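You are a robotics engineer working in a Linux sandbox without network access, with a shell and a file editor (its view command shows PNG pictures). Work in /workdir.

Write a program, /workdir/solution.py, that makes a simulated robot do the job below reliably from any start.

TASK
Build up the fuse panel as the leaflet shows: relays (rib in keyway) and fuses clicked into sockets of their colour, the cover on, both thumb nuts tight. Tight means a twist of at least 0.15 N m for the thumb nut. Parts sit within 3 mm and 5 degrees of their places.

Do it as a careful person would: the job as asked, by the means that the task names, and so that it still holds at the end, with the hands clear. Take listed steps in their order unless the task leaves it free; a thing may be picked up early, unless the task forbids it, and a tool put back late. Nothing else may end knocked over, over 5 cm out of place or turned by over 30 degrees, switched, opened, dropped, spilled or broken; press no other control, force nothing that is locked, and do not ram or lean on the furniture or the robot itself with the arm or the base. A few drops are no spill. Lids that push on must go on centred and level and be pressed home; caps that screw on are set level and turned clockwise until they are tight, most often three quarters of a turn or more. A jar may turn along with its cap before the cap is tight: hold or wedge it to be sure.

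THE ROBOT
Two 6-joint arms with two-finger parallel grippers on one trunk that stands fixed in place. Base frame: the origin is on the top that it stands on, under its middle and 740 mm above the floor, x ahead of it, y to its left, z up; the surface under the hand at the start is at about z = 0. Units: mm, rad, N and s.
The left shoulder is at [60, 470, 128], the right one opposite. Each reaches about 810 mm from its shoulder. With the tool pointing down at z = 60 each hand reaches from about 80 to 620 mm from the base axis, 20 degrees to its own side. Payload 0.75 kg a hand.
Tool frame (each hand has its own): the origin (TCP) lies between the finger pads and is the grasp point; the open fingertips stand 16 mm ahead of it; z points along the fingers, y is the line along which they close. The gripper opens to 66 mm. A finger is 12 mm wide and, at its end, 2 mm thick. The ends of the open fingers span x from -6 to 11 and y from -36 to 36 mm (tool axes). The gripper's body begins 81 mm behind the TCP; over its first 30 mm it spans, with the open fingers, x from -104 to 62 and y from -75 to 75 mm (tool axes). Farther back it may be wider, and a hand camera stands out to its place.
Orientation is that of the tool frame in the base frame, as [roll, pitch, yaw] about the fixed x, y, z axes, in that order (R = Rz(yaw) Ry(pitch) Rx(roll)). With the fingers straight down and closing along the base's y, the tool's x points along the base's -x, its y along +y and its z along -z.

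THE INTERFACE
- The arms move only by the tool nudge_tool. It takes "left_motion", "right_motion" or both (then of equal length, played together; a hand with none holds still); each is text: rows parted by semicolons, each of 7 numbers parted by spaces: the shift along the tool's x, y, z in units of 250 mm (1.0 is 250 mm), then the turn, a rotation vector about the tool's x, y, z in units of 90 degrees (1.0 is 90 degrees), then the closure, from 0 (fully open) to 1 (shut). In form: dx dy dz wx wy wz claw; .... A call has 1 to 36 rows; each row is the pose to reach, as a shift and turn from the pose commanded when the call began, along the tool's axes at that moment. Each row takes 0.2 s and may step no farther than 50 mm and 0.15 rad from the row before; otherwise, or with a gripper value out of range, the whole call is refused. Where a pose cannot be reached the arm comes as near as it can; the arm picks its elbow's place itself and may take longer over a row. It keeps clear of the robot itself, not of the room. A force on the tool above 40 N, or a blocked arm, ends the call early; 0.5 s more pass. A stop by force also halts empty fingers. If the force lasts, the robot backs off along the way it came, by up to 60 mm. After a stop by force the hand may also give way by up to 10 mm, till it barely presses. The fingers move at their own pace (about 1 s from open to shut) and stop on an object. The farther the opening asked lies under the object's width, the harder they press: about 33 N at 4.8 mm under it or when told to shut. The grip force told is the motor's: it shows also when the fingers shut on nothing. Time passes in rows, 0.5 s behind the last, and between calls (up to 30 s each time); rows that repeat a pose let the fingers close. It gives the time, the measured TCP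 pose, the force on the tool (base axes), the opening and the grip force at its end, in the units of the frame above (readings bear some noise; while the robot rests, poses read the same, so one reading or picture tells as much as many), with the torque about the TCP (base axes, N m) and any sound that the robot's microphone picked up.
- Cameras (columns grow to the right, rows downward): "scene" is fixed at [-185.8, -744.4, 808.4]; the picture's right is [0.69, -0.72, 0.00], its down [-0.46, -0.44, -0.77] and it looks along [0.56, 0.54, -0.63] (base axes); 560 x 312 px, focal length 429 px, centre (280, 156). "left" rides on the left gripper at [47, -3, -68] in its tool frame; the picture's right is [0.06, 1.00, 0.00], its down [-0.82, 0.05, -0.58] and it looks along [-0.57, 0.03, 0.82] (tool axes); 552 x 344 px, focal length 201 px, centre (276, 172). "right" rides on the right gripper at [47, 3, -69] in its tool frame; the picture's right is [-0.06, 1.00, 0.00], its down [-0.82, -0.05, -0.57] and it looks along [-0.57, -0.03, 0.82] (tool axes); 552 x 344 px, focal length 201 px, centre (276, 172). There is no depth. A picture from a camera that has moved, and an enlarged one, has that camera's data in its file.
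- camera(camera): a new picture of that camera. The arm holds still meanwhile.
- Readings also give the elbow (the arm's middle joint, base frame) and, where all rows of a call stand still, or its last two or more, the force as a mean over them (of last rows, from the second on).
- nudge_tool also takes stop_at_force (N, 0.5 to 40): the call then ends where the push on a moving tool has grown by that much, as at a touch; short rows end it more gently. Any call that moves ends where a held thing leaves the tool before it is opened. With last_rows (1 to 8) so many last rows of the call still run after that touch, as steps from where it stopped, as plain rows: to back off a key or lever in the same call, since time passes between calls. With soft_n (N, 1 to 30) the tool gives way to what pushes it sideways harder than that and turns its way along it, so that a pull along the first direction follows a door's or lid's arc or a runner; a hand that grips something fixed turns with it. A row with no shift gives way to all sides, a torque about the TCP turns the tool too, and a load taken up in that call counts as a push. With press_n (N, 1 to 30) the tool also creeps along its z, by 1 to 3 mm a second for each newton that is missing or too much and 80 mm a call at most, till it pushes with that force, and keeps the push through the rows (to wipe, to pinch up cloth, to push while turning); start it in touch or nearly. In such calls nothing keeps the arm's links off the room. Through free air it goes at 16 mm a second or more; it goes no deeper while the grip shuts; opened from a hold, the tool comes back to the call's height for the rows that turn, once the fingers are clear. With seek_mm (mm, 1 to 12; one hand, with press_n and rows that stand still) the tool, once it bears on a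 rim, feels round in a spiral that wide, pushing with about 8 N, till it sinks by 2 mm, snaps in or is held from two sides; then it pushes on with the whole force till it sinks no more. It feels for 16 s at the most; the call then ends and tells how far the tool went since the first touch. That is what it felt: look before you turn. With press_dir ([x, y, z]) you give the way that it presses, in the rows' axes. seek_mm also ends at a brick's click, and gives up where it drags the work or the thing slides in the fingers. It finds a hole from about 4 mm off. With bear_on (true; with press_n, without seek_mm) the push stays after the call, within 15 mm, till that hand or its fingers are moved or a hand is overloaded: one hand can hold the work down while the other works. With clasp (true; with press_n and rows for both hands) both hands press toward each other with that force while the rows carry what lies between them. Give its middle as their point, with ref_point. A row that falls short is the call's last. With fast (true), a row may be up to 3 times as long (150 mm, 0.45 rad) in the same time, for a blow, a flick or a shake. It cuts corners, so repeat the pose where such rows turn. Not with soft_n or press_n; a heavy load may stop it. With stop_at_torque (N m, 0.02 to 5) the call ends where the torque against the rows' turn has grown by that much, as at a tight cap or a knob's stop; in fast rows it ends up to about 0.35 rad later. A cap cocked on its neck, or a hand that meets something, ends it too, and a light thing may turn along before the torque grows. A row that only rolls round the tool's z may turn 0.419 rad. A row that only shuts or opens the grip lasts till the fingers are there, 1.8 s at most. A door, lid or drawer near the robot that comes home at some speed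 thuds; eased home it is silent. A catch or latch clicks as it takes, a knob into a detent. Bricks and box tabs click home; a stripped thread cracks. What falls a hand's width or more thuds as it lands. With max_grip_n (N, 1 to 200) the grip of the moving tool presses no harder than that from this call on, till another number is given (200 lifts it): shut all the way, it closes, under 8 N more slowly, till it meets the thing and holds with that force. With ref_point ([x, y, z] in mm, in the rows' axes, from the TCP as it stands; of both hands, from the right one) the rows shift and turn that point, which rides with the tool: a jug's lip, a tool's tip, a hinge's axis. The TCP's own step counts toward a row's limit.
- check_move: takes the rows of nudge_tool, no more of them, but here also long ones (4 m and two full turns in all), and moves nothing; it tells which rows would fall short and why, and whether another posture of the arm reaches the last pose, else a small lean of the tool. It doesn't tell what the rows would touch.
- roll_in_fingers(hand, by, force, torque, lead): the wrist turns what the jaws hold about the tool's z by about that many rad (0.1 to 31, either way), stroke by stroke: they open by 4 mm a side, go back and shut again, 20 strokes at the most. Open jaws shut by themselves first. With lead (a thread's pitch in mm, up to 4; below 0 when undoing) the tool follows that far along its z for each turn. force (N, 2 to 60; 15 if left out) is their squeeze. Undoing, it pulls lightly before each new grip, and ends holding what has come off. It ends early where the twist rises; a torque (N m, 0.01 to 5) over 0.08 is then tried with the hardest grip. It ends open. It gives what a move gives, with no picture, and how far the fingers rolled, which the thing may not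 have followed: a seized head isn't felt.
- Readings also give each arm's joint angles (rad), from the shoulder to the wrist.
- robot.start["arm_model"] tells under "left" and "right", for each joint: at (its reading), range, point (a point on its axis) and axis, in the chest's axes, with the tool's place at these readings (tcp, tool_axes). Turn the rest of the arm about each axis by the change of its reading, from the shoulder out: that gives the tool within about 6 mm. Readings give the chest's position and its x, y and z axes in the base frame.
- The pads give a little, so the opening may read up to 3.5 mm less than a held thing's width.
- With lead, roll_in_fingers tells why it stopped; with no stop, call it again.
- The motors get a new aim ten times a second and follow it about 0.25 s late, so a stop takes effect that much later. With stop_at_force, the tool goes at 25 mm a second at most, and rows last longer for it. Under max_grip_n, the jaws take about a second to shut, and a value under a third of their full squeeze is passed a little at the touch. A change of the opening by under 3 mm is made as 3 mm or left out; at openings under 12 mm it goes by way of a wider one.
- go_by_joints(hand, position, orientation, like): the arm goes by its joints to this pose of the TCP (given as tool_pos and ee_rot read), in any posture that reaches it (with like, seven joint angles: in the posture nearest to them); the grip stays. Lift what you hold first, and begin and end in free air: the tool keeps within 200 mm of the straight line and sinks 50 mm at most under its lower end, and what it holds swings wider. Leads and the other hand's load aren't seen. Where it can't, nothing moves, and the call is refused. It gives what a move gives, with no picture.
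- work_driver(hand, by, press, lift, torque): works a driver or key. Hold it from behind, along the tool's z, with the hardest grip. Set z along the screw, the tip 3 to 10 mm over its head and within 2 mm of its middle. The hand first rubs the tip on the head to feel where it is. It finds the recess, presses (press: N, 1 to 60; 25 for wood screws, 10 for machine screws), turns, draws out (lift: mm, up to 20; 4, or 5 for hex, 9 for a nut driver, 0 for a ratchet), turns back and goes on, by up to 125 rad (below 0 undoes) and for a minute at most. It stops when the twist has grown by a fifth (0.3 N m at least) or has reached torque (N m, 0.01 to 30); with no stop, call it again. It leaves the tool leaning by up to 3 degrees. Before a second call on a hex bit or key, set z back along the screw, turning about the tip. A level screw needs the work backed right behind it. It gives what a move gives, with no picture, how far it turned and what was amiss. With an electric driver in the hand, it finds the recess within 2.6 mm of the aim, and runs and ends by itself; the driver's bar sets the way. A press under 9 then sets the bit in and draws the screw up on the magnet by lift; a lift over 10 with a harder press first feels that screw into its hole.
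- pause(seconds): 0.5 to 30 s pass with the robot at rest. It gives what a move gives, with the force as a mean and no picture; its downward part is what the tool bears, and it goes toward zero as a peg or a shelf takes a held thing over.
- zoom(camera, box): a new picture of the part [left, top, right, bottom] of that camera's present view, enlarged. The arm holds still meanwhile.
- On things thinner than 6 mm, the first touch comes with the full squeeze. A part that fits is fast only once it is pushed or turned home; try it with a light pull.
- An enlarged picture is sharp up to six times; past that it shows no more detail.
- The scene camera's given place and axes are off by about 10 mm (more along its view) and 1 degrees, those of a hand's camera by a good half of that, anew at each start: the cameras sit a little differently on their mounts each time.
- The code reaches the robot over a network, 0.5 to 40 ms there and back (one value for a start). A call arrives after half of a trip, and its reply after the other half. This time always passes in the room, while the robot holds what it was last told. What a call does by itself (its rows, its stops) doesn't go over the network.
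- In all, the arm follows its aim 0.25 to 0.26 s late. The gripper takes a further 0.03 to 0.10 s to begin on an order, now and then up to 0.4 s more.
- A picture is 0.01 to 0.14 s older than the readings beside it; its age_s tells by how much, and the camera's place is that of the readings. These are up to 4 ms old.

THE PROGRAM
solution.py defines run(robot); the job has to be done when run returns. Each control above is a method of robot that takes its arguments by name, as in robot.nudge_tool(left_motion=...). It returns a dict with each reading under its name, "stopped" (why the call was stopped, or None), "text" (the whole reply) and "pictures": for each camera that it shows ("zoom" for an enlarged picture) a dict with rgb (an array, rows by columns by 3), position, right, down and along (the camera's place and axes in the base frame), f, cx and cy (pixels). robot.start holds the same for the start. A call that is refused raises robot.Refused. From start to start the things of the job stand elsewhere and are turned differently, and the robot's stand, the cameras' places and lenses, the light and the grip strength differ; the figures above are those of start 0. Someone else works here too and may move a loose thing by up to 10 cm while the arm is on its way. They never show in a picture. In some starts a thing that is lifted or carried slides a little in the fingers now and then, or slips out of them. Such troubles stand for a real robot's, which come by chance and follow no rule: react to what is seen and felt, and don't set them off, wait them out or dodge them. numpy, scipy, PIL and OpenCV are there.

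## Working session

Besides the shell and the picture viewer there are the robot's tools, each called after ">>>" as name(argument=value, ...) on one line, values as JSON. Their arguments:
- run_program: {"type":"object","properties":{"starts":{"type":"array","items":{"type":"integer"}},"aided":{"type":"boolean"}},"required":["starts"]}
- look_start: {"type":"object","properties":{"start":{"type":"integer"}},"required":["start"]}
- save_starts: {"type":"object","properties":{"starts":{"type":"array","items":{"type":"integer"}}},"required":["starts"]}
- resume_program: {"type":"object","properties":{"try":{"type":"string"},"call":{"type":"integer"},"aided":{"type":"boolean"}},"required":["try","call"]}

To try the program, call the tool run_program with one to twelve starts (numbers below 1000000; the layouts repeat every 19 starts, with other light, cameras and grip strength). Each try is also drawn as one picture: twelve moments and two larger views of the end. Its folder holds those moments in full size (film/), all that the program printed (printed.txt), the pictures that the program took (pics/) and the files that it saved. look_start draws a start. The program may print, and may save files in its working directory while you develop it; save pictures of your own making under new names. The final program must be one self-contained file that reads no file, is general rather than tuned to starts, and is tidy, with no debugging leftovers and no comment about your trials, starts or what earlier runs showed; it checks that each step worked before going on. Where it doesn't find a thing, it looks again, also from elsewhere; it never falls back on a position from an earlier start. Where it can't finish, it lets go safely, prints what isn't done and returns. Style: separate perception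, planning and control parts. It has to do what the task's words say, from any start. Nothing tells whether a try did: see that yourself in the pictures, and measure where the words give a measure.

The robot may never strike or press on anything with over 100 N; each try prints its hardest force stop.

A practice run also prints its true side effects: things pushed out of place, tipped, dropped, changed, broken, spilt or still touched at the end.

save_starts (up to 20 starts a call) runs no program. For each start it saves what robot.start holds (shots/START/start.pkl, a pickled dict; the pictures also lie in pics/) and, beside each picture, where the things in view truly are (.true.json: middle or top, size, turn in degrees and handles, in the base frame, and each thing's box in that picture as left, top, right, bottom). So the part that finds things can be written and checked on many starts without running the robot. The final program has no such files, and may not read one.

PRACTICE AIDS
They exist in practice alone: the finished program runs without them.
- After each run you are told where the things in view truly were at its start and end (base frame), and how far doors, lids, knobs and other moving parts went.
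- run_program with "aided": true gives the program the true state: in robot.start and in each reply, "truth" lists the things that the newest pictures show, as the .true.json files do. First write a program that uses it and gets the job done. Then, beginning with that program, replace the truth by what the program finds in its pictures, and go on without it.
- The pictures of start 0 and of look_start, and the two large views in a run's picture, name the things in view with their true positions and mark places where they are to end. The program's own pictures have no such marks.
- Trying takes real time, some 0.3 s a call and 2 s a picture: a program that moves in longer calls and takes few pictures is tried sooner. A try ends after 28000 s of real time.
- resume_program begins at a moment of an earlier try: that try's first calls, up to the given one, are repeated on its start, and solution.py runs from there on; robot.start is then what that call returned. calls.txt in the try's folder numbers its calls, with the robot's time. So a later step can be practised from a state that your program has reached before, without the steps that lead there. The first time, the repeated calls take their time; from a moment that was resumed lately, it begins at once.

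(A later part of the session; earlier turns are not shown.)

```bash
cd /workdir; ls -R runs/003_start0; cat runs/003_start0/calls.txt | cut -c1-200; cat > grid.py <<'E'
import sys, cv2, numpy as np
# usage: grid.py out cols scale files...
out,cols,scale=sys.argv[1],int(sys.argv[2]),float(sys.argv[3])
ims=[]
for f in sys.argv[4:]:
    im=cv2.imread(f)
    im=cv2.resize(im,None,fx=scale,fy=scale,interpolation=cv2.INTER_CUBIC if scale>1 else cv2.INTER_AREA)
    cv2.putText(im,f.split('/')[-1][:-4],(3,14),0,0.5,(0,255,255),1)
    ims.append(im)
H=max(i.shape[0] for i in ims);W=max(i.shape[1] for i in ims)
ims=[cv2.copyMakeBorder(i,0,H-i.shape[0],0,W-i.shape[1],cv2.BORDER_CONSTANT) for i in ims]
while len(ims)%cols: ims.append(np.zeros_like(ims[0]))
cv2.imwrite(out,np.vstack([np.hstack(ims[i:i+cols]) for i in range(0,len(ims),cols)]))
E
python3 grid.py tmp/g.png 3 1 $(ls runs/003_start0/pics/*.png | grep -v 000_)
```

```text
runs/003_start0:
calls.txt
film
film.png
pics
printed.txt
solution.py

runs/003_start0/film:
00_0s.png
01_0s.png
02_5s.png
03_5s.png
04_5s.png
05_5s.png
06_5s.png
07_5s.png
08_5s.png
09_5s.png
10_5s.png
11_5s.png

runs/003_start0/pics:
000_left.json
000_left.png
000_right.json
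000_right.png
000_scene.json
000_scene.png
003_right.json
003_right.png
004_zoom.json
004_zoom.png
005_zoom.json
005_zoom.png
006_zoom.json
006_zoom.png
009_right.json
009_right.png
010_zoom.json
010_zoom.png
011_zoom.json
011_zoom.png
012_zoom.json
012_zoom.png
013_scene.json
013_scene.png
014_zoom.json
014_zoom.png
1 1.9 s nudge_tool
2 3.5 s nudge_tool
3 3.5 s camera
4 3.5 s zoom
5 3.5 s zoom
6 3.5 s zoom
7 5.4 s nudge_tool
8 5.4 s camera
9 5.4 s zoom
10 5.5 s zoom
11 5.5 s zoom
12 5.5 s camera
13 5.5 s zoom
```

View /workdir/tmp/g.png

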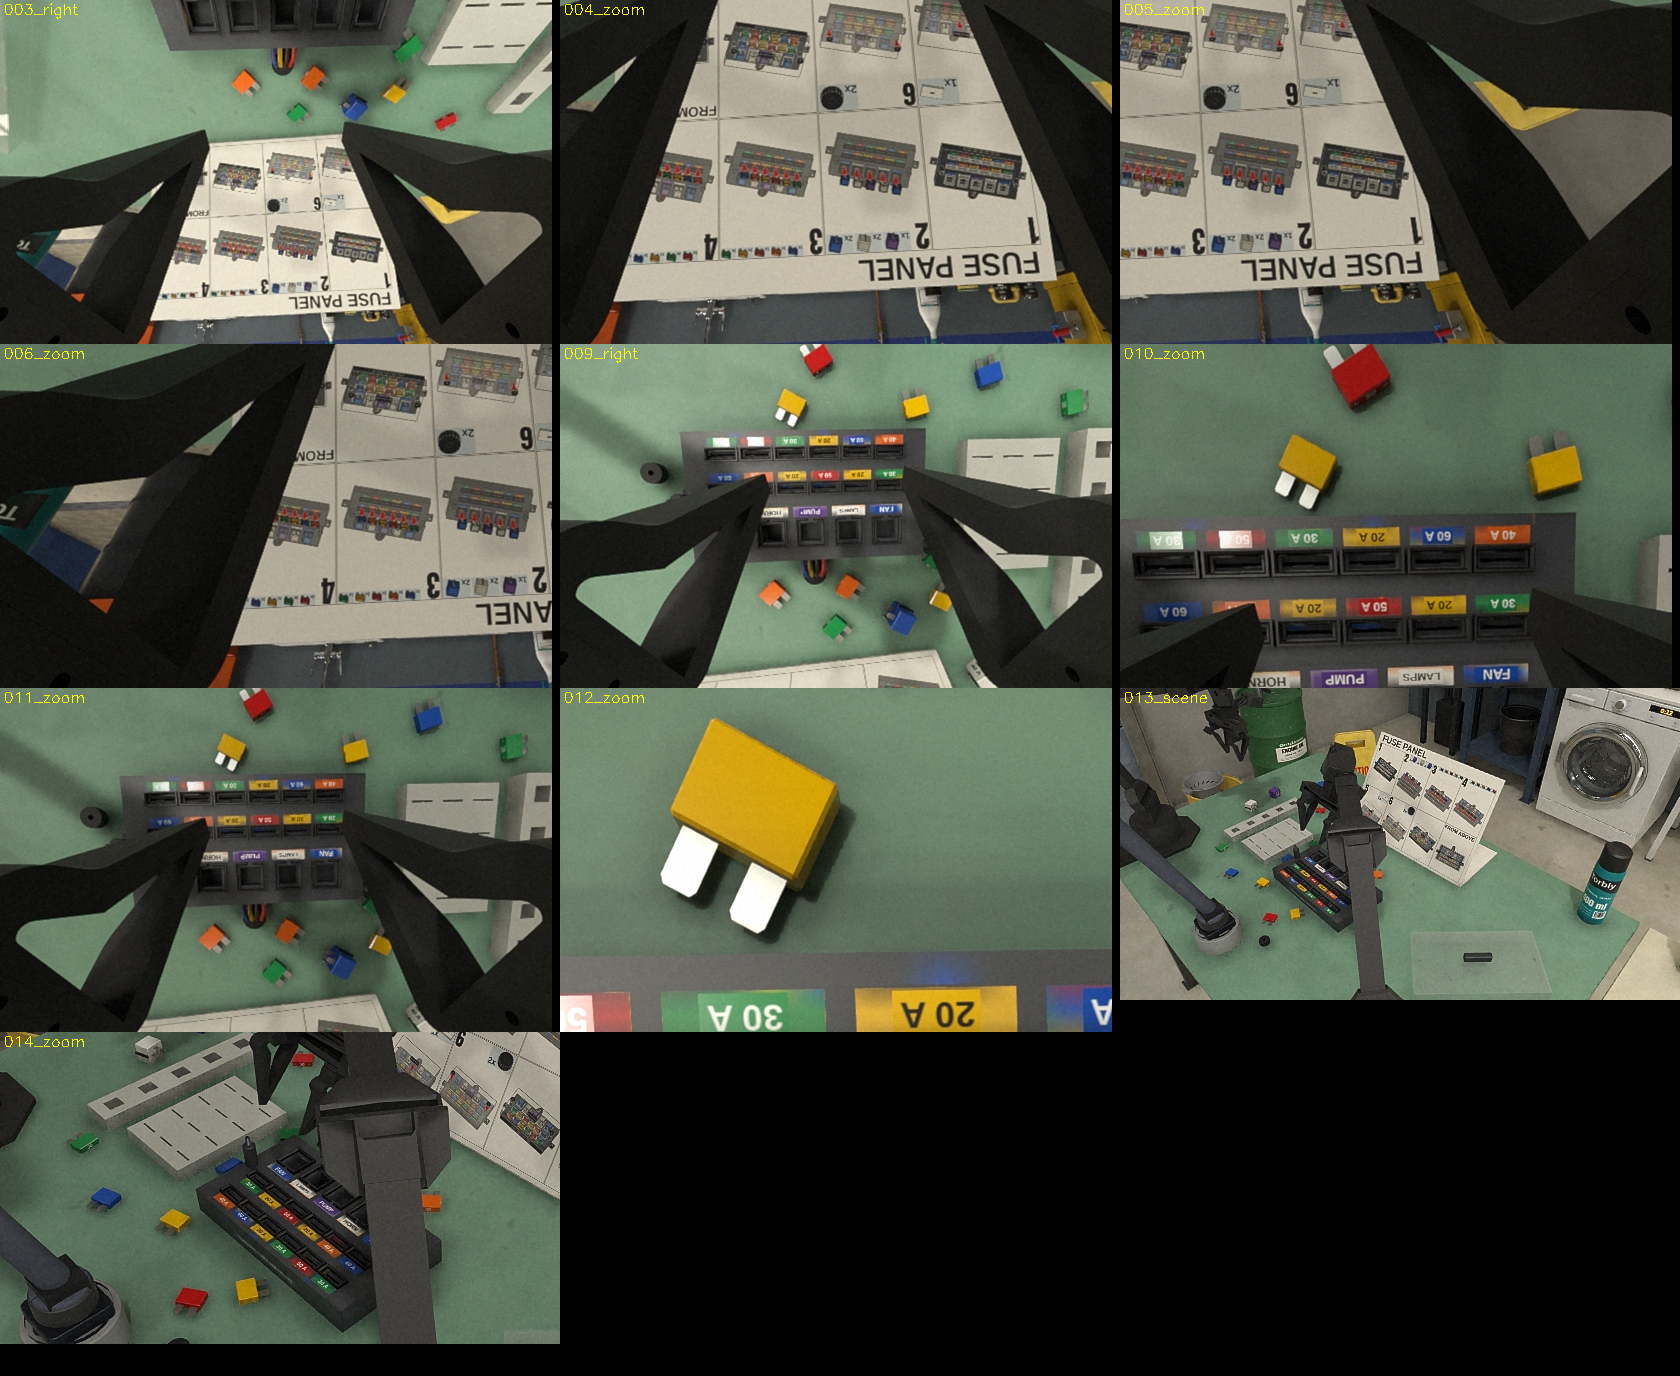

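```bash
cd /workdir; python3 - <<'E'
src=open('solution.py').read()
open('explib.py','w').write(src[:src.index('def run(')]+'''
def proj(pic,P):
    d=np.array(P,float)-pic['position']
    z=d@pic['along']
    return np.array([pic['cx']+pic['f']*(d@pic['right'])/z,pic['cy']+pic['f']*(d@pic['down'])/z])
def zoom_at(a,c,pic,P,k=6):
    u,v=proj(pic,P); w,h=276/k,172/k
    u=np.clip(u,w,552-w); v=np.clip(v,h,344-h)
    return a.zoom(c,[u-w,v-h,u+w,v+h])
''')
E
cat > solution.py <<'E'
import sys; sys.path.insert(0,'/workdir')
from explib import *
def run(robot):
    a=A(robot)
    a.move('left',[280,330,260],DOWN)
    a.move('right',[330,-60,240],DOWN@Ry(-20))
    for u,v in [(355,255),(297,255),(238,255),(190,255),(335,172),(292,178),(238,180)]:
        a.zoom('right',[u-46,v-29+(5 if v>200 else 0),u+46,v+29+(5 if v>200 else 0)])
    a.zoom('right',[200,270,292,327]); a.zoom('right',[150,270,242,327])
E
```

```text
(no output)
```

>>> run_program(starts=[0])

```text
start 0: the program ran to its end; ended at 4 s after 11 calls; force stops 0; side effects: none; picture: runs/004_start0/film.png
truly, at the start (base frame, mm): panel cover middle [345.0, -480.0, 29.0], turned 135.0 degrees; blue relay middle [440.0, 61.0, 14.0], turned -157.0 degrees; white relay middle [333.0, 409.0, 14.0], turned -95.0 degrees; purple relay middle [432.0, 435.0, 14.0], turned 84.0 degrees; white relay middle [546.0, 190.0, 14.0], turned -4.0 degrees; blue relay middle [569.0, 351.0, 14.0], turned 121.0 degrees; yellow blade fuse middle [421.0, 130.0, 5.0], turned 63.0 degrees; red blade fuse middle [489.0, 251.0, 5.0], turned -48.0 degrees; yellow blade fuse middle [168.0, -71.0, 5.0], turned -118.0 degrees; orange blade fuse middle [402.0, -1.0, 5.0], turned -36.0 degrees; blue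 blade fuse middle [124.0, 177.0, 5.0], turned 108.0 degrees; orange blade fuse middle [407.0, -103.0, 5.0], turned -48.0 degrees; blue blade fuse middle [268.0, 113.0, 9.0], turned -178.0 degrees; yellow blade fuse middle [162.0, 84.0, 5.0], turned 104.0 degrees; green blade fuse middle [162.0, 301.0, 5.0], turned 10.0 degrees; red blade fuse middle [108.0, -37.0, 5.0], turned 121.0 degrees
truly, at the end (base frame, mm): panel cover middle [345.0, -480.0, 29.0], turned 135.0 degrees; blue relay middle [440.0, 61.0, 14.0], turned -157.0 degrees; white relay middle [333.0, 409.0, 14.0], turned -95.0 degrees; purple relay middle [432.0, 435.0, 14.0], turned 84.0 degrees; white relay middle [546.0, 190.0, 14.0], turned -4.0 degrees; green blade fuse middle [462.0, -21.0, 5.0], turned -45.0 degrees; yellow blade fuse middle [421.0, 130.0, 5.0], turned 63.0 degrees; red blade fuse middle [489.0, 251.0, 5.0], turned -48.0 degrees; yellow blade fuse middle [168.0, -71.0, 5.0], turned -118.0 degrees; orange blade fuse middle [402.0, -1.0, 5.0], turned -36.0 degrees; blue blade fuse middle [124.0, 177.0, 5.0], turned 108.0 degrees; orange blade fuse middle [407.0, -103.0, 5.0], turned -48.0 degrees; blue blade fuse middle [268.0, 113.0, 9.0], turned -178.0 degrees; yellow blade fuse middle [162.0, 84.0, 5.0], turned 104.0 degrees; green blade fuse middle [162.0, 301.0, 5.0], turned 10.0 degrees; red blade fuse middle [108.0, -37.0, 5.0], turned 121.0 degrees
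move left [280 330 260] got [281.5 328.3 260.2] roterr [-0.32 -0.23  0.09] None [2.3, -1.6, 1.7] [] real 1.12
move right [330 -60 240] got [326.8 -63.4 239.9] roterr [-0.68  0.29  0.53] None [-2.0, -4.1, -1.5] [] real 0.84
zoom [309, 231, 401, 289] (344, 552, 3) 1190.8 -192.6 -349.9 [ 0.8168 -0.0331 -0.5759] real 0.36
zoom [251, 231, 343, 289] (344, 552, 3) 1190.8 151.4 -349.9 [ 0.8172 -0.0332 -0.5754] real 0.24
zoom [192, 231, 284, 289] (344, 552, 3) 1190.8 501.4 -349.9 [ 0.8173 -0.0332 -0.5752] real 0.26
zoom [144, 231, 236, 289] (344, 552, 3) 1190.8 786.1 -349.9 [ 0.8176 -0.0333 -0.5749] real 0.23
zoom [289, 143, 381, 201] (344, 552, 3) 1190.8 -73.9 172.0 [ 0.8176 -0.0332 -0.5747] real 0.22
zoom [246, 149, 338, 207] (344, 552, 3) 1190.8 181.1 136.4 [ 0.8178 -0.0332 -0.5745] real 0.24
zoom [192, 151, 284, 209] (344, 552, 3) 1190.8 501.4 124.6 [ 0.8178 -0.0332 -0.5745] real 0.23
zoom [200, 270, 292, 327] (344, 552, 3) 1204.7 456.0 -587.0 [ 0.8179 -0.0332 -0.5743] real 0.30
zoom [150, 270, 242, 327] (344, 552, 3) 1204.7 756.0 -587.0 [ 0.818  -0.0337 -0.5742] real 0.27
```

```bash
cd /workdir; mkdir -p tmp/l; python3 - <<'E'
import cv2,glob
for f in sorted(glob.glob('runs/004_start0/pics/*zoom.png')):
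    cv2.imwrite('tmp/l/'+f.split('/')[-1],cv2.imread(f)[::-1,::-1])
E
python3 grid.py tmp/g.png 3 1 tmp/l/*.png
```

```text
(no output)
```

View /workdir/tmp/g.png

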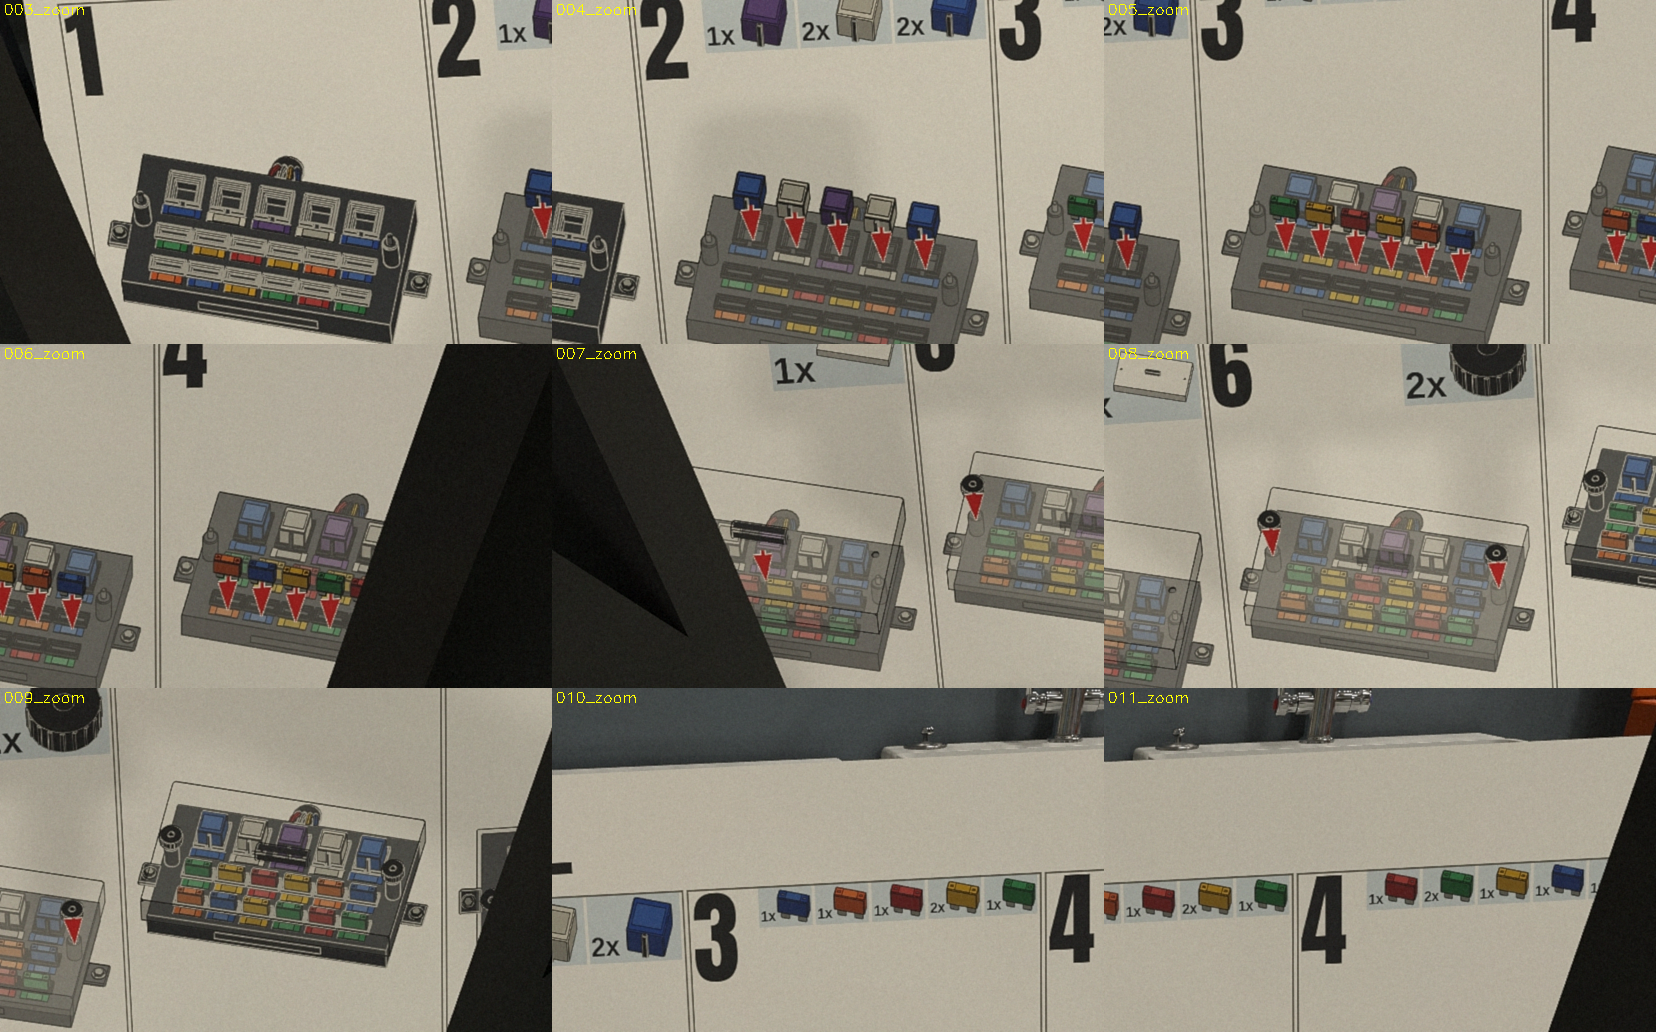

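```bash
cd /workdir; cat > solution.py <<'E'
import sys; sys.path.insert(0,'/workdir')
from explib import *
def run(robot):
    a=A(robot)
    a.move('left',[280,330,260],DOWN)
    a.move('right',[330,-30,130],DOWN@Ry(20))
    p=a.cam('right')['pictures']['right']
    zoom_at(a,'right',p,[315,-30,35],4)
    zoom_at(a,'right',p,[270,-30,35],4)
    a.move('right',[330,-30,90],DOWN@Ry(10))
    p=a.cam('right')['pictures']['right']
    zoom_at(a,'right',p,[315,-30,35],3)
    a.move('right',[270,-30,90],DOWN@Ry(10))
    p=a.cam('right')['pictures']['right']
    zoom_at(a,'right',p,[260,-30,35],3)
    a.move('right',[270,-30,150],DOWN)
    a.move('right',[260,-170,120],DOWN)
    p=a.cam('right')['pictures']['right']
    zoom_at(a,'right',p,[270,-150,60],3)
    a.move('right',[200,-190,90],DOWN@Ry(10))
    p=a.cam('right')['pictures']['right']
    zoom_at(a,'right',p,[190,-200,10],3)
    a.move('left',[333,409,80],DOWN@Ry(10))
    p=a.cam('left')['pictures']['left']
    zoom_at(a,'left',p,[333,409,14],3)
    a.move('left',[400,435,70],DOWN@Ry(-20))
    p=a.cam('left')['pictures']['left']
    zoom_at(a,'left',p,[432,435,14],3)
    a.move('left',[400,435,120],DOWN)
    a.move('left',[333,400,80],Rz(90)@DOWN@Ry(-10))
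    p=a.cam('left')['pictures']['left']
    zoom_at(a,'left',p,[333,409,14],3)
E
```

```text
(no output)
```

>>> run_program(starts=[0])

```text
start 0: the program ran to its end; ended at 17 s after 28 calls; force stops 0; side effects: none; picture: runs/005_start0/film.png
truly, at the start (base frame, mm): panel cover middle [345.0, -480.0, 29.0], turned 135.0 degrees; blue relay middle [440.0, 61.0, 14.0], turned -157.0 degrees; white relay middle [333.0, 409.0, 14.0], turned -95.0 degrees; purple relay middle [432.0, 435.0, 14.0], turned 84.0 degrees; white relay middle [546.0, 190.0, 14.0], turned -4.0 degrees; blue relay middle [569.0, 351.0, 14.0], turned 121.0 degrees; yellow blade fuse middle [421.0, 130.0, 5.0], turned 63.0 degrees; red blade fuse middle [489.0, 251.0, 5.0], turned -48.0 degrees; yellow blade fuse middle [168.0, -71.0, 5.0], turned -118.0 degrees; orange blade fuse middle [402.0, -1.0, 5.0], turned -36.0 degrees; blue blade fuse middle [124.0, 177.0, 5.0], turned 108.0 degrees; orange blade fuse middle [407.0, -103.0, 5.0], turned -48.0 degrees; blue blade fuse middle [268.0, 113.0, 9.0], turned -178.0 degrees; yellow blade fuse middle [162.0, 84.0, 5.0], turned 104.0 degrees; green blade fuse middle [162.0, 301.0, 5.0], turned 10.0 degrees; red blade fuse middle [108.0, -37.0, 5.0], turned 121.0 degrees
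truly, at the end (base frame, mm): panel cover middle [345.0, -480.0, 29.0], turned 135.0 degrees; white relay middle [333.0, 409.0, 14.0], turned -95.0 degrees; purple relay middle [432.0, 435.0, 14.0], turned 84.0 degrees; white relay middle [546.0, 190.0, 14.0], turned -4.0 degrees; blue relay middle [569.0, 351.0, 14.0], turned 121.0 degrees; green blade fuse middle [462.0, -21.0, 5.0], turned -45.0 degrees; red blade fuse middle [489.0, 251.0, 5.0], turned -48.0 degrees; yellow blade fuse middle [168.0, -71.0, 5.0], turned -118.0 degrees; blue blade fuse middle [124.0, 177.0, 5.0], turned 108.0 degrees; orange blade fuse middle [407.0, -103.0, 5.0], turned -48.0 degrees; blue blade fuse middle [268.0, 113.0, 9.0], turned -178.0 degrees; yellow blade fuse middle [162.0, 84.0, 5.0], turned 104.0 degrees; green blade fuse middle [162.0, 301.0, 5.0], turned 10.0 degrees; red blade fuse middle [108.0, -37.0, 5.0], turned 121.0 degrees; green blade fuse middle [360.0, 112.0, 5.0], turned 138.0 degrees; thumb nut middle [63.0, -90.0, 8.0], turned -25.0 degrees
ight [330 -30  90] got [327.5 -26.7  78.2] roterr [-1.1   1.11  0.3 ] None [5.0, 5.7, -0.5] [] real 0.57
cam real 0.27
zoom [np.float64(179.35419148833074), np.float64(63.575757677591476), np.float64(363.35419148833074), np.float64(178.24242434425815)] (344, 552, 3) 602.3 289.8 325.3 [ 0.4054 -0.0505 -0.9127] real 0.31
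move right [270 -30  90] got [269.8 -29.7  91.9] roterr [ 0.09 -0.49  0.08] None [3.7, 5.8, -0.2] [] real 0.56
cam real 0.39
zoom [np.float64(183.09085503329612), np.float64(61.22961802774595), np.float64(367.0908550332961), np.float64(175.89628469441263)] (344, 552, 3) 602.2 278.7 332.3 [ 0.4308 -0.033  -0.9018] real 0.26
move right [270 -30 150] got [270.4 -31.9 144.6] roterr [-0.32  0.17 -0.09] None [0.3, -0.1, -1.4] [] real 0.58
move right [ 260 -170  120] got [ 260.4 -168.2  129.3] roterr [ 0.49 -0.4  -0.32] None [1.9, 3.8, 0.8] [] real 0.85
cam real 0.44
zoom [np.float64(208.8046670412753), np.float64(66.99359857745245), np.float64(392.8046670412753), np.float64(181.66026524411913)] (344, 552, 3) 602.2 201.6 314.9 [ 0.5792 -0.0314 -0.8146] real 0.32
move right [ 200 -190   90] got [ 201.8 -191.6   90.4] roterr [ 0.31 -0.49 -0.26] None [2.5, 3.0, 0.7] [] real 0.75
cam real 0.34
zoom [np.float64(172.23709662017086), np.float64(53.88001113127685), np.float64(356.23709662017086), np.float64(168.54667779794352)] (344, 552, 3) 602.3 311.4 354.4 [ 0.4307 -0.0322 -0.9019] real 0.25
move left [333 409  80] got [332.7 409.6  82.1] roterr [-0.71 -0.89  0.21] None [1.3, -0.5, 1.9] [] real 1.07
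cam real 0.68
zoom [np.float64(184.12170752163917), np.float64(72.03203634566842), np.float64(368.12170752163917), np.float64(186.6987030123351)] (344, 552, 3) 602.2 275.7 299.9 [ 0.4366  0.0242 -0.8994] real 0.27
move left [400 435  70] got [399.3 433.2  65.1] roterr [ 0.2   1.84 -0.42] None [3.9, -0.4, -0.6] [] real 0.90
cam real 0.41
zoom [np.float64(185.64596792261517), np.float64(83.22683140020757), np.float64(369.64596792261517), np.float64(197.89349806687426)] (344, 552, 3) 602.2 271.2 266.3 [ 0.8012  0.0294 -0.5978] real 0.29
move left [400 435 120] got [397.6 436.5 120. ] roterr [-0.03 -1.09  0.15] None [-3.6, 0.1, -0.4] [] real 0.75
move left [333 400  80] got [337.  400.6  84. ] roterr [-0.09 -0.32  0.33] None [0.6, -0.1, 1.1] [] real 1.84
cam real 0.49
zoom [np.float64(190.793846501831), np.float64(52.00446590975174), np.float64(374.793846501831), np.float64(166.67113257641842)] (344, 552, 3) 602.2 255.6 359.9 [-0.0357  0.7052 -0.7082] real 0.39
```

```bash
cd /workdir; python3 grid.py tmp/g.png 3 1 $(ls runs/005_start0/pics/*zoom.png); python3 grid.py tmp/g2.png 3 1 $(ls runs/005_start0/pics/*{left,right}.png | grep -v 000_); grep move runs/005_start0/printed.txt
```

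```text
move left [280 330 260] got [281.5 327.9 260.5] roterr [-0.38 -0.34  0.02] None [2.3, -1.6, 1.8] [] real 1.17
move right [330 -30 130] got [332.  -32.2 130.2] roterr [-0.25 -0.29 -0.  ] None [-4.5, -7.3, -1.9] [] real 1.11
move right [330 -30  90] got [327.5 -26.7  78.2] roterr [-1.1   1.11  0.3 ] None [5.0, 5.7, -0.5] [] real 0.57
move right [270 -30  90] got [269.8 -29.7  91.9] roterr [ 0.09 -0.49  0.08] None [3.7, 5.8, -0.2] [] real 0.56
move right [270 -30 150] got [270.4 -31.9 144.6] roterr [-0.32  0.17 -0.09] None [0.3, -0.1, -1.4] [] real 0.58
move right [ 260 -170  120] got [ 260.4 -168.2  129.3] roterr [ 0.49 -0.4  -0.32] None [1.9, 3.8, 0.8] [] real 0.85
move right [ 200 -190   90] got [ 201.8 -191.6   90.4] roterr [ 0.31 -0.49 -0.26] None [2.5, 3.0, 0.7] [] real 0.75
move left [333 409  80] got [332.7 409.6  82.1] roterr [-0.71 -0.89  0.21] None [1.3, -0.5, 1.9] [] real 1.07
move left [400 435  70] got [399.3 433.2  65.1] roterr [ 0.2   1.84 -0.42] None [3.9, -0.4, -0.6] [] real 0.90
move left [400 435 120] got [397.6 436.5 120. ] roterr [-0.03 -1.09  0.15] None [-3.6, 0.1, -0.4] [] real 0.75
move left [333 400  80] got [337.  400.6  84. ] roterr [-0.09 -0.32  0.33] None [0.6, -0.1, 1.1] [] real 1.84
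```

View /workdir/tmp/g.png

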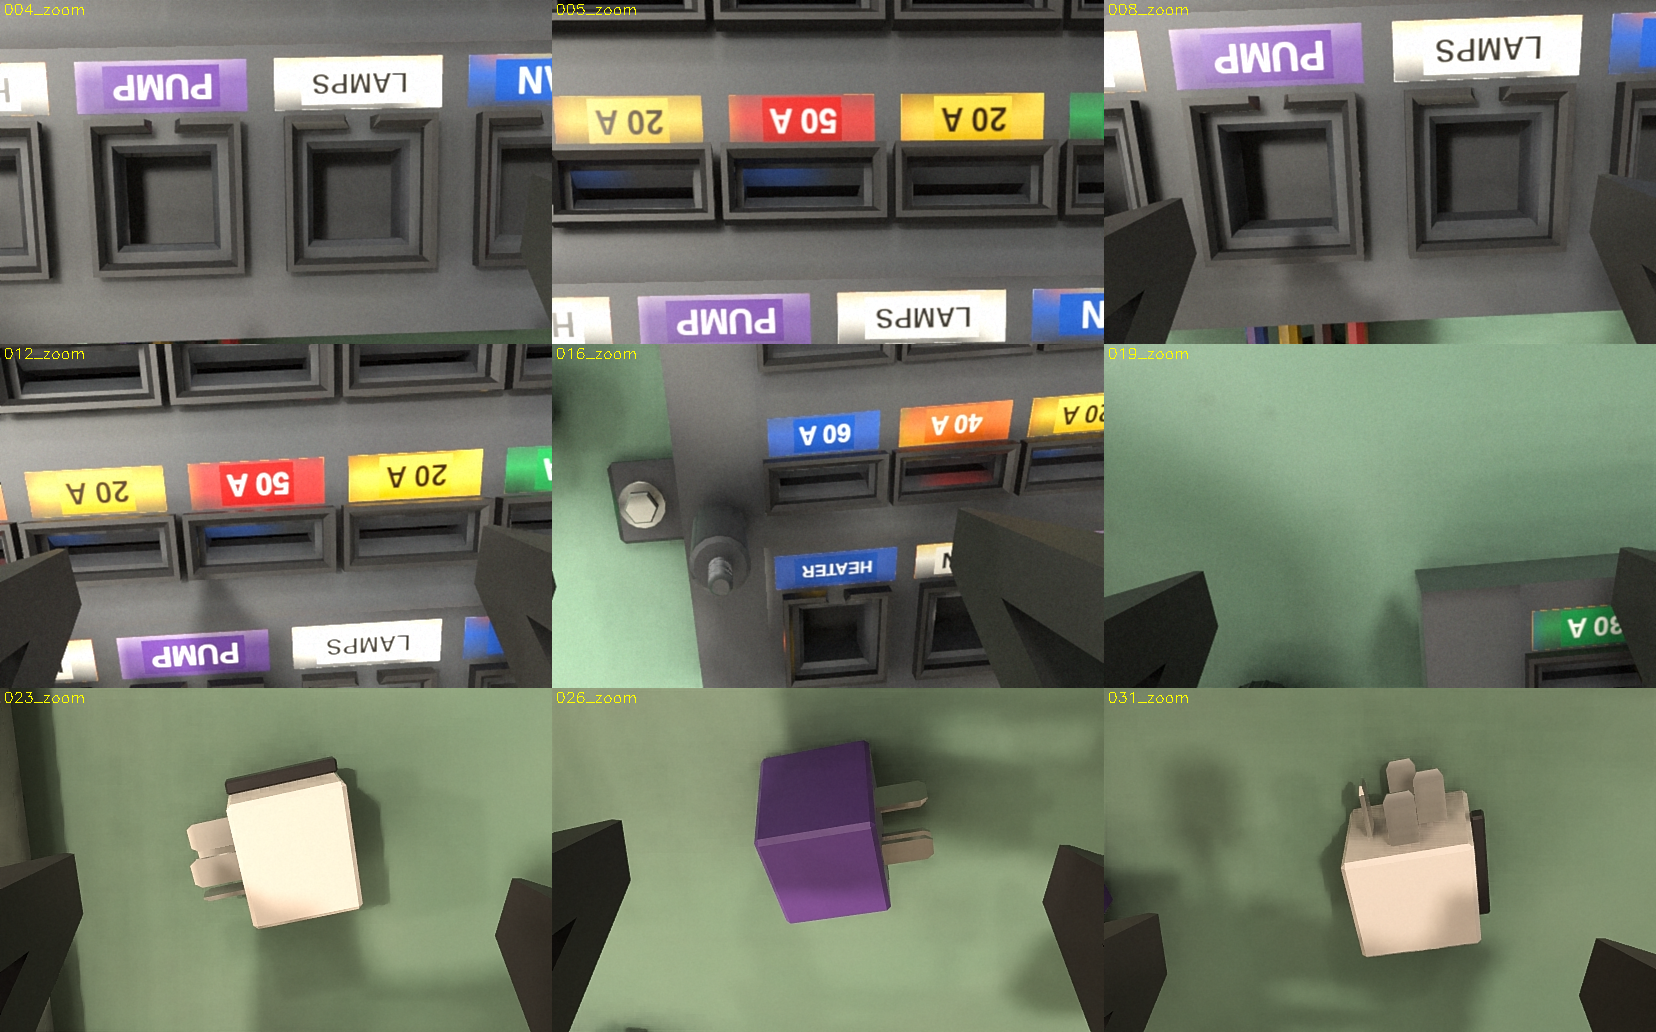

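View /workdir/tmp/g2.png

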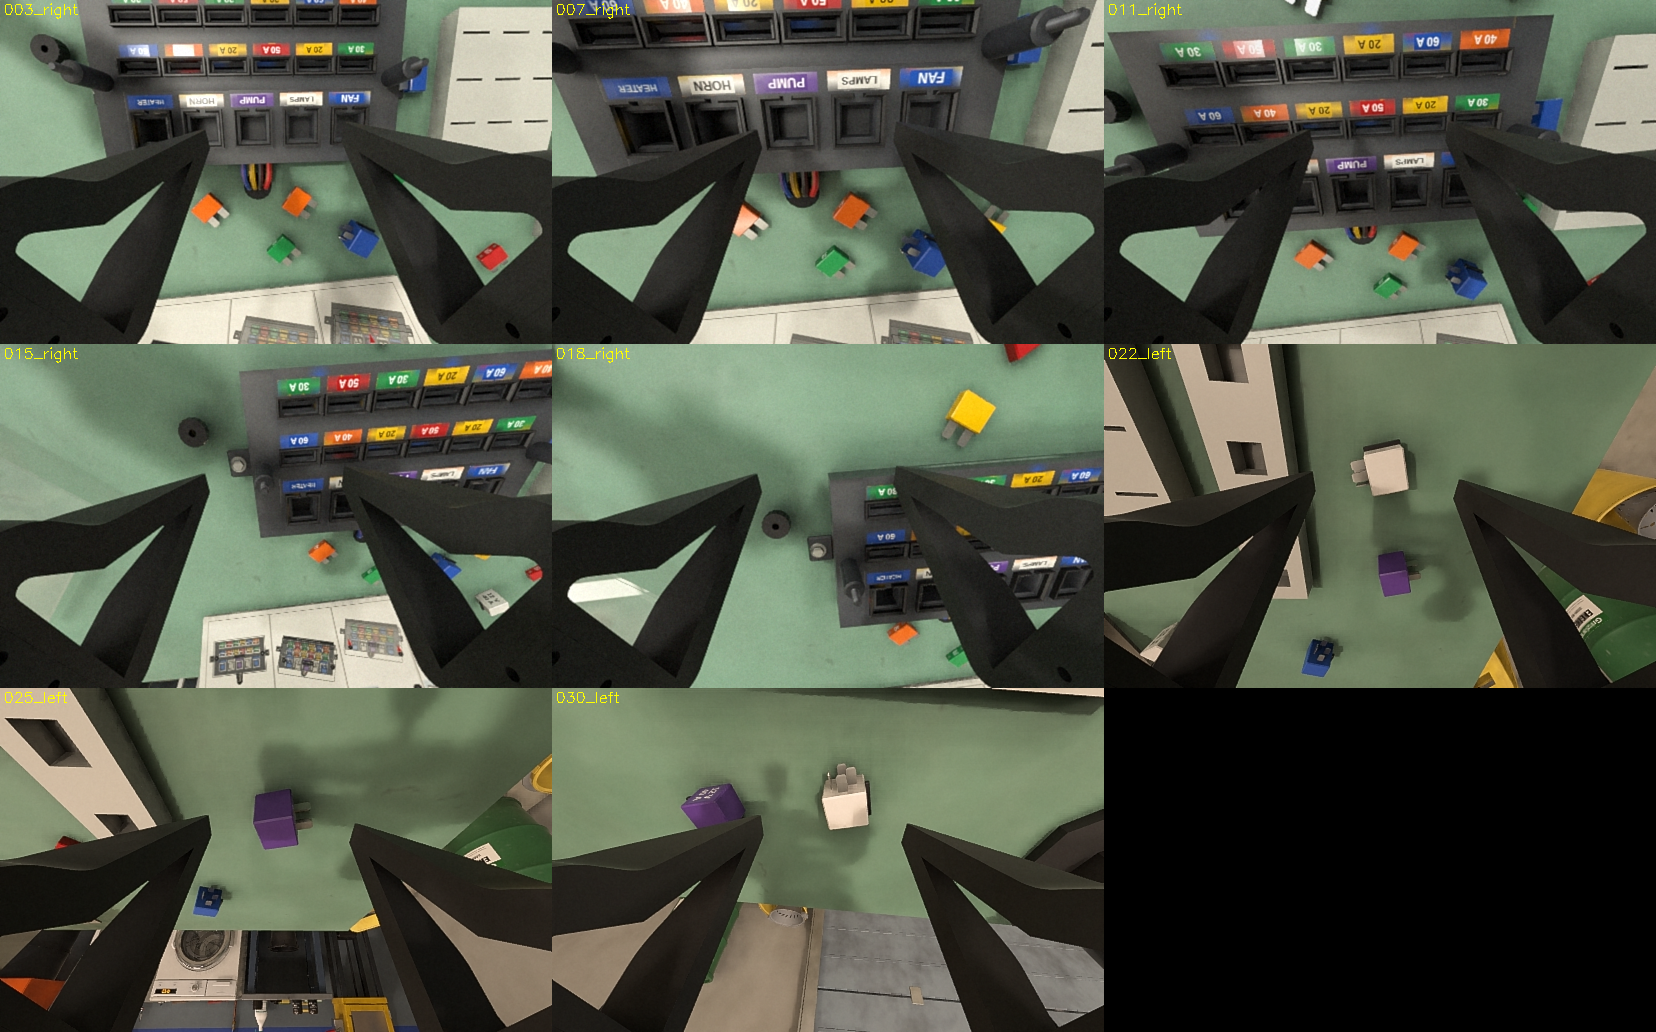

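```bash
cd /workdir
cat > devlog.py <<'E'
import pickle, numpy as np, time
class Logged:
    """proxy that records every call"""
    def __init__(s,robot,pics=True):
        s._r=robot; s.start=robot.start; s.Refused=robot.Refused; s._f=open('log.pkl','wb'); s._pics=pics
        s._put('start',{},robot.start)
    def _put(s,name,kw,r):
        if not s._pics: r={k:v for k,v in r.items() if k!='pictures'}
        pickle.dump((name,kw,r),s._f); s._f.flush()
    def note(s,name,**kw): pickle.dump(('#'+name,kw,{}),s._f); s._f.flush()
    def __getattr__(s,name):
        f=getattr(s._r,name)
        def g(**kw):
            r=f(**kw); s._put(name,kw,r); return r
        return g
def load(run):
    import glob
    d=glob.glob(f'/workdir/runs/{int(run):03d}_*')[0]
    out=[]
    with open(d+'/log.pkl','rb') as f:
        while True:
            try: out.append(pickle.load(f))
            except EOFError: break
    return out
E
cat > explib.py <<'E'
import numpy as np, time, os, sys
from scipy.spatial.transform import Rotation as Rot
from devlog import Logged
np.set_printoptions(suppress=True,linewidth=200,legacy='1.25')
def pose(r,h):
    return np.array(r[h+'_tool_pos'],float), Rot.from_euler('xyz',r[h+'_ee_rot']).as_matrix()
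def Rz(a): return Rot.from_euler('z',a,degrees=True).as_matrix()
def Ry(a): return Rot.from_euler('y',a,degrees=True).as_matrix()
def Rx(a): return Rot.from_euler('x',a,degrees=True).as_matrix()
DOWN=np.diag([-1.,1,-1])
class A:
    def __init__(s,robot):
        s.robot=Logged(robot); s.r=robot.start; s.cmd={h:pose(s.r,h) for h in ('left','right')}; s.claw={'left':0,'right':0}
    def joints(s,h,p,R):
        s.r=s.robot.go_by_joints(hand=h,position=list(map(float,p)),orientation=list(Rot.from_matrix(R).as_euler('xyz')))
        s.cmd[h]=(np.array(p,float),R); s.robot.note('cmd',h=h,p=p,R=R)
    def move(s,h,p,R,claw=None,step=35,hold=0,quiet=False,**kw):
        p0,R0=s.cmd[h]
        if claw is not None: s.claw[h]=claw
        d=R0.T@(np.array(p)-p0); w=Rot.from_matrix(R0.T@R).as_rotvec()
        n=int(max(1,np.ceil(np.linalg.norm(d)/step),np.ceil(np.linalg.norm(w)/0.13)))
        rows=[' '.join('%.6f'%v for v in [*(d*k/n/250),*(w*k/n/(np.pi/2)),s.claw[h]]) for k in list(range(1,n+1))+[n]*hold]
        s.r=s.robot.nudge_tool(**{h+'_motion':';'.join(rows)},**kw)
        s.cmd[h]=(np.array(p,float),R); s.robot.note('cmd',h=h,p=p,R=R)
        p1,R1=pose(s.r,h)
        if not quiet: print('move',h,np.round(p,1),'err',np.round(p1-p,1),'rot',np.round(np.degrees(Rot.from_matrix(R1@R.T).as_rotvec()),1),s.r['stopped'],s.r[h+'_wrist_force'],s.r[h+'_width'])
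    def zoom(s,c,box): return s.robot.zoom(camera=c,box=[float(b) for b in box])['pictures']['zoom']
    def cam(s,c): return s.robot.camera(camera=c)['pictures'][c]
def proj(pic,P):
    d=np.array(P,float)-pic['position']
    z=d@pic['along']
    return np.array([pic['cx']+pic['f']*(d@pic['right'])/z,pic['cy']+pic['f']*(d@pic['down'])/z])
def zoom_at(a,c,pic,P,k=6):
    H,W=pic['rgb'].shape[:2]
    u,v=proj(pic,P); w,h=W/2/k,H/2/k
    u=np.clip(u,w,W-w); v=np.clip(v,h,H-h)
    return a.zoom(c,[u-w,v-h,u+w,v+h])
E
cat > solution.py <<'E'
import sys; sys.path.insert(0,'/workdir')
from explib import *
def run(robot):
    a=A(robot)
    sc=robot.start['pictures']['scene']
    a.joints('left',[300,330,240],DOWN); print(a.r['text'])
    P=np.array([330,-300,170.])
    v=P-sc['position']; v/=np.linalg.norm(v)
    z=sc['down']-v*(sc['down']@v); z/=np.linalg.norm(z)
    a.joints('right',[330,-230,240],DOWN)
    for x in (np.cross(v,z),v,-np.cross(v,z)):
        R=np.column_stack([x,np.cross(z,x),z])
        a.move('right',P,R,claw=0.55,hold=4)
        p=a.cam('scene')
        zoom_at(a,'scene',p,P-z*100,2.4)
        zoom_at(a,'scene',p,P-z*35,6)
    rng=np.random.default_rng(0)
    for h,c in (('right',[300,-150,150]),('left',[300,250,150])):
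        p=np.array(c,float); R=DOWN
        a.move(h,p,R)
        for ax in range(3):
            for sg in [1]*12+[-1]*12:
                p=p.copy(); p[ax]+=sg*2
                a.move(h,p,R,quiet=True)
        for k in range(30):
            a.move(h,np.array(c)+rng.uniform(-1,1,3)*[60,100,20]+[0,0,20],Rz(rng.uniform(-40,40))@DOWN@Ry(rng.uniform(-25,25)),quiet=True)
            a.r=a.robot.pause(seconds=1)
E
```

```text
(no output)
```

>>> run_program(starts=[0])

```text
start 0: the program ran to its end; ended at 300 s after 280 calls; force stops 0; side effects: none; picture: runs/006_start0/film.png
truly, at the start (base frame, mm): panel cover middle [345.0, -480.0, 29.0], turned 135.0 degrees; blue relay middle [440.0, 61.0, 14.0], turned -157.0 degrees; white relay middle [333.0, 409.0, 14.0], turned -95.0 degrees; purple relay middle [432.0, 435.0, 14.0], turned 84.0 degrees; white relay middle [546.0, 190.0, 14.0], turned -4.0 degrees; blue relay middle [569.0, 351.0, 14.0], turned 121.0 degrees; yellow blade fuse middle [421.0, 130.0, 5.0], turned 63.0 degrees; red blade fuse middle [489.0, 251.0, 5.0], turned -48.0 degrees; yellow blade fuse middle [168.0, -71.0, 5.0], turned -118.0 degrees; orange blade fuse middle [402.0, -1.0, 5.0], turned -36.0 degrees; blue blade fuse middle [124.0, 177.0, 5.0], turned 108.0 degrees; orange blade fuse middle [407.0, -103.0, 5.0], turned -48.0 degrees; blue blade fuse middle [268.0, 113.0, 9.0], turned -178.0 degrees; yellow blade fuse middle [162.0, 84.0, 5.0], turned 104.0 degrees; green blade fuse middle [162.0, 301.0, 5.0], turned 10.0 degrees; red blade fuse middle [108.0, -37.0, 5.0], turned 121.0 degrees
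truly, at the end (base frame, mm): panel cover middle [345.0, -480.0, 29.0], turned 135.0 degrees; blue relay middle [440.0, 61.0, 14.0], turned -157.0 degrees; white relay middle [333.0, 409.0, 14.0], turned -95.0 degrees; purple relay middle [432.0, 435.0, 14.0], turned 84.0 degrees; white relay middle [546.0, 190.0, 14.0], turned -4.0 degrees; blue relay middle [569.0, 351.0, 14.0], turned 121.0 degrees; green blade fuse middle [462.0, -21.0, 5.0], turned -45.0 degrees; yellow blade fuse middle [421.0, 130.0, 5.0], turned 63.0 degrees; red blade fuse middle [489.0, 251.0, 5.0], turned -48.0 degrees; yellow blade fuse middle [168.0, -71.0, 5.0], turned -118.0 degrees; orange blade fuse middle [402.0, -1.0, 5.0], turned -36.0 degrees; blue blade fuse middle [124.0, 177.0, 5.0], turned 108.0 degrees; orange blade fuse middle [407.0, -103.0, 5.0], turned -48.0 degrees; blue blade fuse middle [268.0, 113.0, 9.0], turned -178.0 degrees; yellow blade fuse middle [162.0, 84.0, 5.0], turned 104.0 degrees; green blade fuse middle [162.0, 301.0, 5.0], turned 10.0 degrees
time_s: 1.5
left_tool_pos: [300.4, 328.0, 235.7]
left_ee_rot: [3.133, -0.015, 3.136]
left_wrist_force: [2.5, -1.8, 2.1]
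left_ft_torque: [-0.01, 0.13, -0.03]
left_width: 66.0
left_grasp_force: 0.1
left_joint angles: [0.532, -0.251, 0.0, 1.817, 0.002, 1.595, 0.527]
left_elbow: [45.1, 479.1, 433.1]
right_tool_pos: [350.0, -228.1, 243.0]
right_ee_rot: [-3.133, -0.009, -3.138]
right_wrist_force: [0.4, 0.9, 0.6]
right_ft_torque: [-0.02, 0.03, -0.03]
right_width: 66.0
right_grasp_force: 0.1
right_joint angles: [0.696, 0.072, 0.0, 1.433, -0.002, 1.651, 0.691]
right_elbow: [122.1, -418.1, 422.9]
chest position: [-0.0, -0.1, 128.0]
chest axes: [[1.0, 0.0, 0.0], [0.0, 1.0, 0.0], [0.0, 0.0, 1.0]]
move right [ 330. -300.  170.] err [-2.  -0.7 -3.7] rot [-0.4  0.9  0.6] None [-3.6, -2.3, -0.7] 29.9
move right [ 330. -300.  170.] err [-1.6 -0.3 -4.1] rot [-0.4  0.6  0.2] None [-2.0, -0.9, 0.2] 29.9
move right [ 330. -300.  170.] err [-1.5 -0.3 -4.1] rot [43.7 42.5 64.2] None [-2.6, -1.7, -0.1] 29.9
move right [ 300. -150.  150.] err [  28.8 -150.7   16. ] rot [ -51.6  -22.7 -131.6] None [-3.0, -1.4, -0.2] 29.9
move left [300. 250. 150.] err [1.2 2.7 0.6] rot [ 0.3  0.2 -0.2] None [0.3, -0.3, 1.5] 66.0
```

```bash
cd /workdir; python3 grid.py tmp/g.png 2 1.45 $(ls runs/006_start0/pics/*zoom.png | head -4); cat > kin.py <<'E'
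import numpy as np
from scipy.spatial.transform import Rotation as Rot
def rz(a): c,s=np.cos(a),np.sin(a); return np.array([[c,-s,0],[s,c,0],[0,0,1]])
def ry(a): c,s=np.cos(a),np.sin(a); return np.array([[c,0,s],[0,1,0],[-s,0,c]])
def rx(a): c,s=np.cos(a),np.sin(a); return np.array([[1,0,0],[0,c,-s],[0,s,c]])
E
python3 - <<'E'
import pickle,numpy as np,devlog
from scipy.spatial.transform import Rotation as Rot
np.set_printoptions(suppress=True,linewidth=200,precision=3)
L=devlog.load(6)
print(L[8][2].keys())
for n,kw,r in L:
    if n=='nudge_tool' and ('short' in r['text'] or 'reach' in r['text']): print(r['text']); break
for s in (0,5,11):
  m=pickle.load(open(f'shots/{s}/start.pkl','rb'))['arm_model']
  for h in ('left','right'):
    a=m[h]; P=np.array(a['point']); ax=np.array(a['axis']); q=a['at']
    u=P[3]-P[1]; print(h,P[1],np.linalg.norm(u),np.linalg.norm(P[5]-P[3]),np.linalg.norm(np.array(a['tcp'])-P[5]),'upper angle',np.arctan2(np.hypot(u[0],u[1]),u[2])-q[1],'fore',np.arctan2(np.hypot(*(P[5]-P[3])[:2]),(P[5]-P[3])[2])-q[1]-q[3],'waist',np.arctan2(*(P[5]-P[1])[1::-1]),q[0])
E
```

```text
dict_keys(['stopped', 'text', '2.40 times; it has an f, cx and cy of its own', 'pictures'])
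time_s: 10.2
left_tool_pos: [299.6, 328.8, 234.9]
left_ee_rot: [3.133, -0.015, 3.138]
left_wrist_force: [1.9, -1.9, 0.6]
left_ft_torque: [0.03, 0.08, 0.03]
left_width: 66.0
left_grasp_force: 0.0
left_joint angles: [0.532, -0.255, 0.0, 1.822, 0.0, 1.593, 0.527]
left_elbow: [44.0, 479.1, 433.1]
right_tool_pos: [328.5, -300.3, 165.9]
right_ee_rot: [3.08, 0.765, 0.674]
right_wrist_force: [-2.6, -1.7, -0.1]
right_ft_torque: [0.11, -0.03, 0.01]
right_width: 29.9
right_grasp_force: 0.1
right_joint angles: [0.623, 0.37, 0.0, 1.459, -0.108, 2.072, 3.053]
right_elbow: [193.0, -374.0, 385.9]
right hand out of reach, approached as far as the arm can: row 1 (row 1: joint 6 at its end (1 is at the shoulder); short by 1.0 mm and 0.087 rad)
right joints allow a turn about the tool's z of: [0.0, -6.109]
chest position: [-0.0, -0.1, 128.0]
chest axes: [[1.0, 0.0, 0.0], [0.0, 1.0, 0.0], [0.0, 0.0, 1.0]]
left [ 60. 470.   0.] 305.86040933733153 299.97756582784655 199.72693859367092 upper angle 0.19588633802896838 fore -0.00026843902441253675 waist -0.9066880029401486 0.90652
right [  60. -470.    0.] 305.90034324923533 299.9728487713513 199.81714140683724 upper angle 0.19602848112290222 fore -0.00024176602094172495 waist 0.6960178229426668 0.69586
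left [ 60. 470.   0.] 305.8511075670644 300.02954854480583 199.72766458355238 upper angle 0.1959770970282551 fore -4.524511183801039e-05 waist -0.6936891717049464 0.69359
right [  60. -470.    0.] 305.8713618500431 299.9635477853934 199.72503598697887 upper angle 0.19597803761476906 fore 3.4586262356306463e-06 waist 0.923572613779328 0.92363
left [ 60. 470.   0.] 305.899002940513 300.0010833313773 199.7170248126083 upper angle 0.19595512268802062 fore 4.518233912176317e-05 waist -1.052515638554731 1.05243
right [  60. -470.    0.] 305.93715040838043 299.93222567773535 199.816540856857 upper angle 0.1960404196606583 fore -8.626695102931237e-05 waist 0.0029463674316577626 0.00297
```

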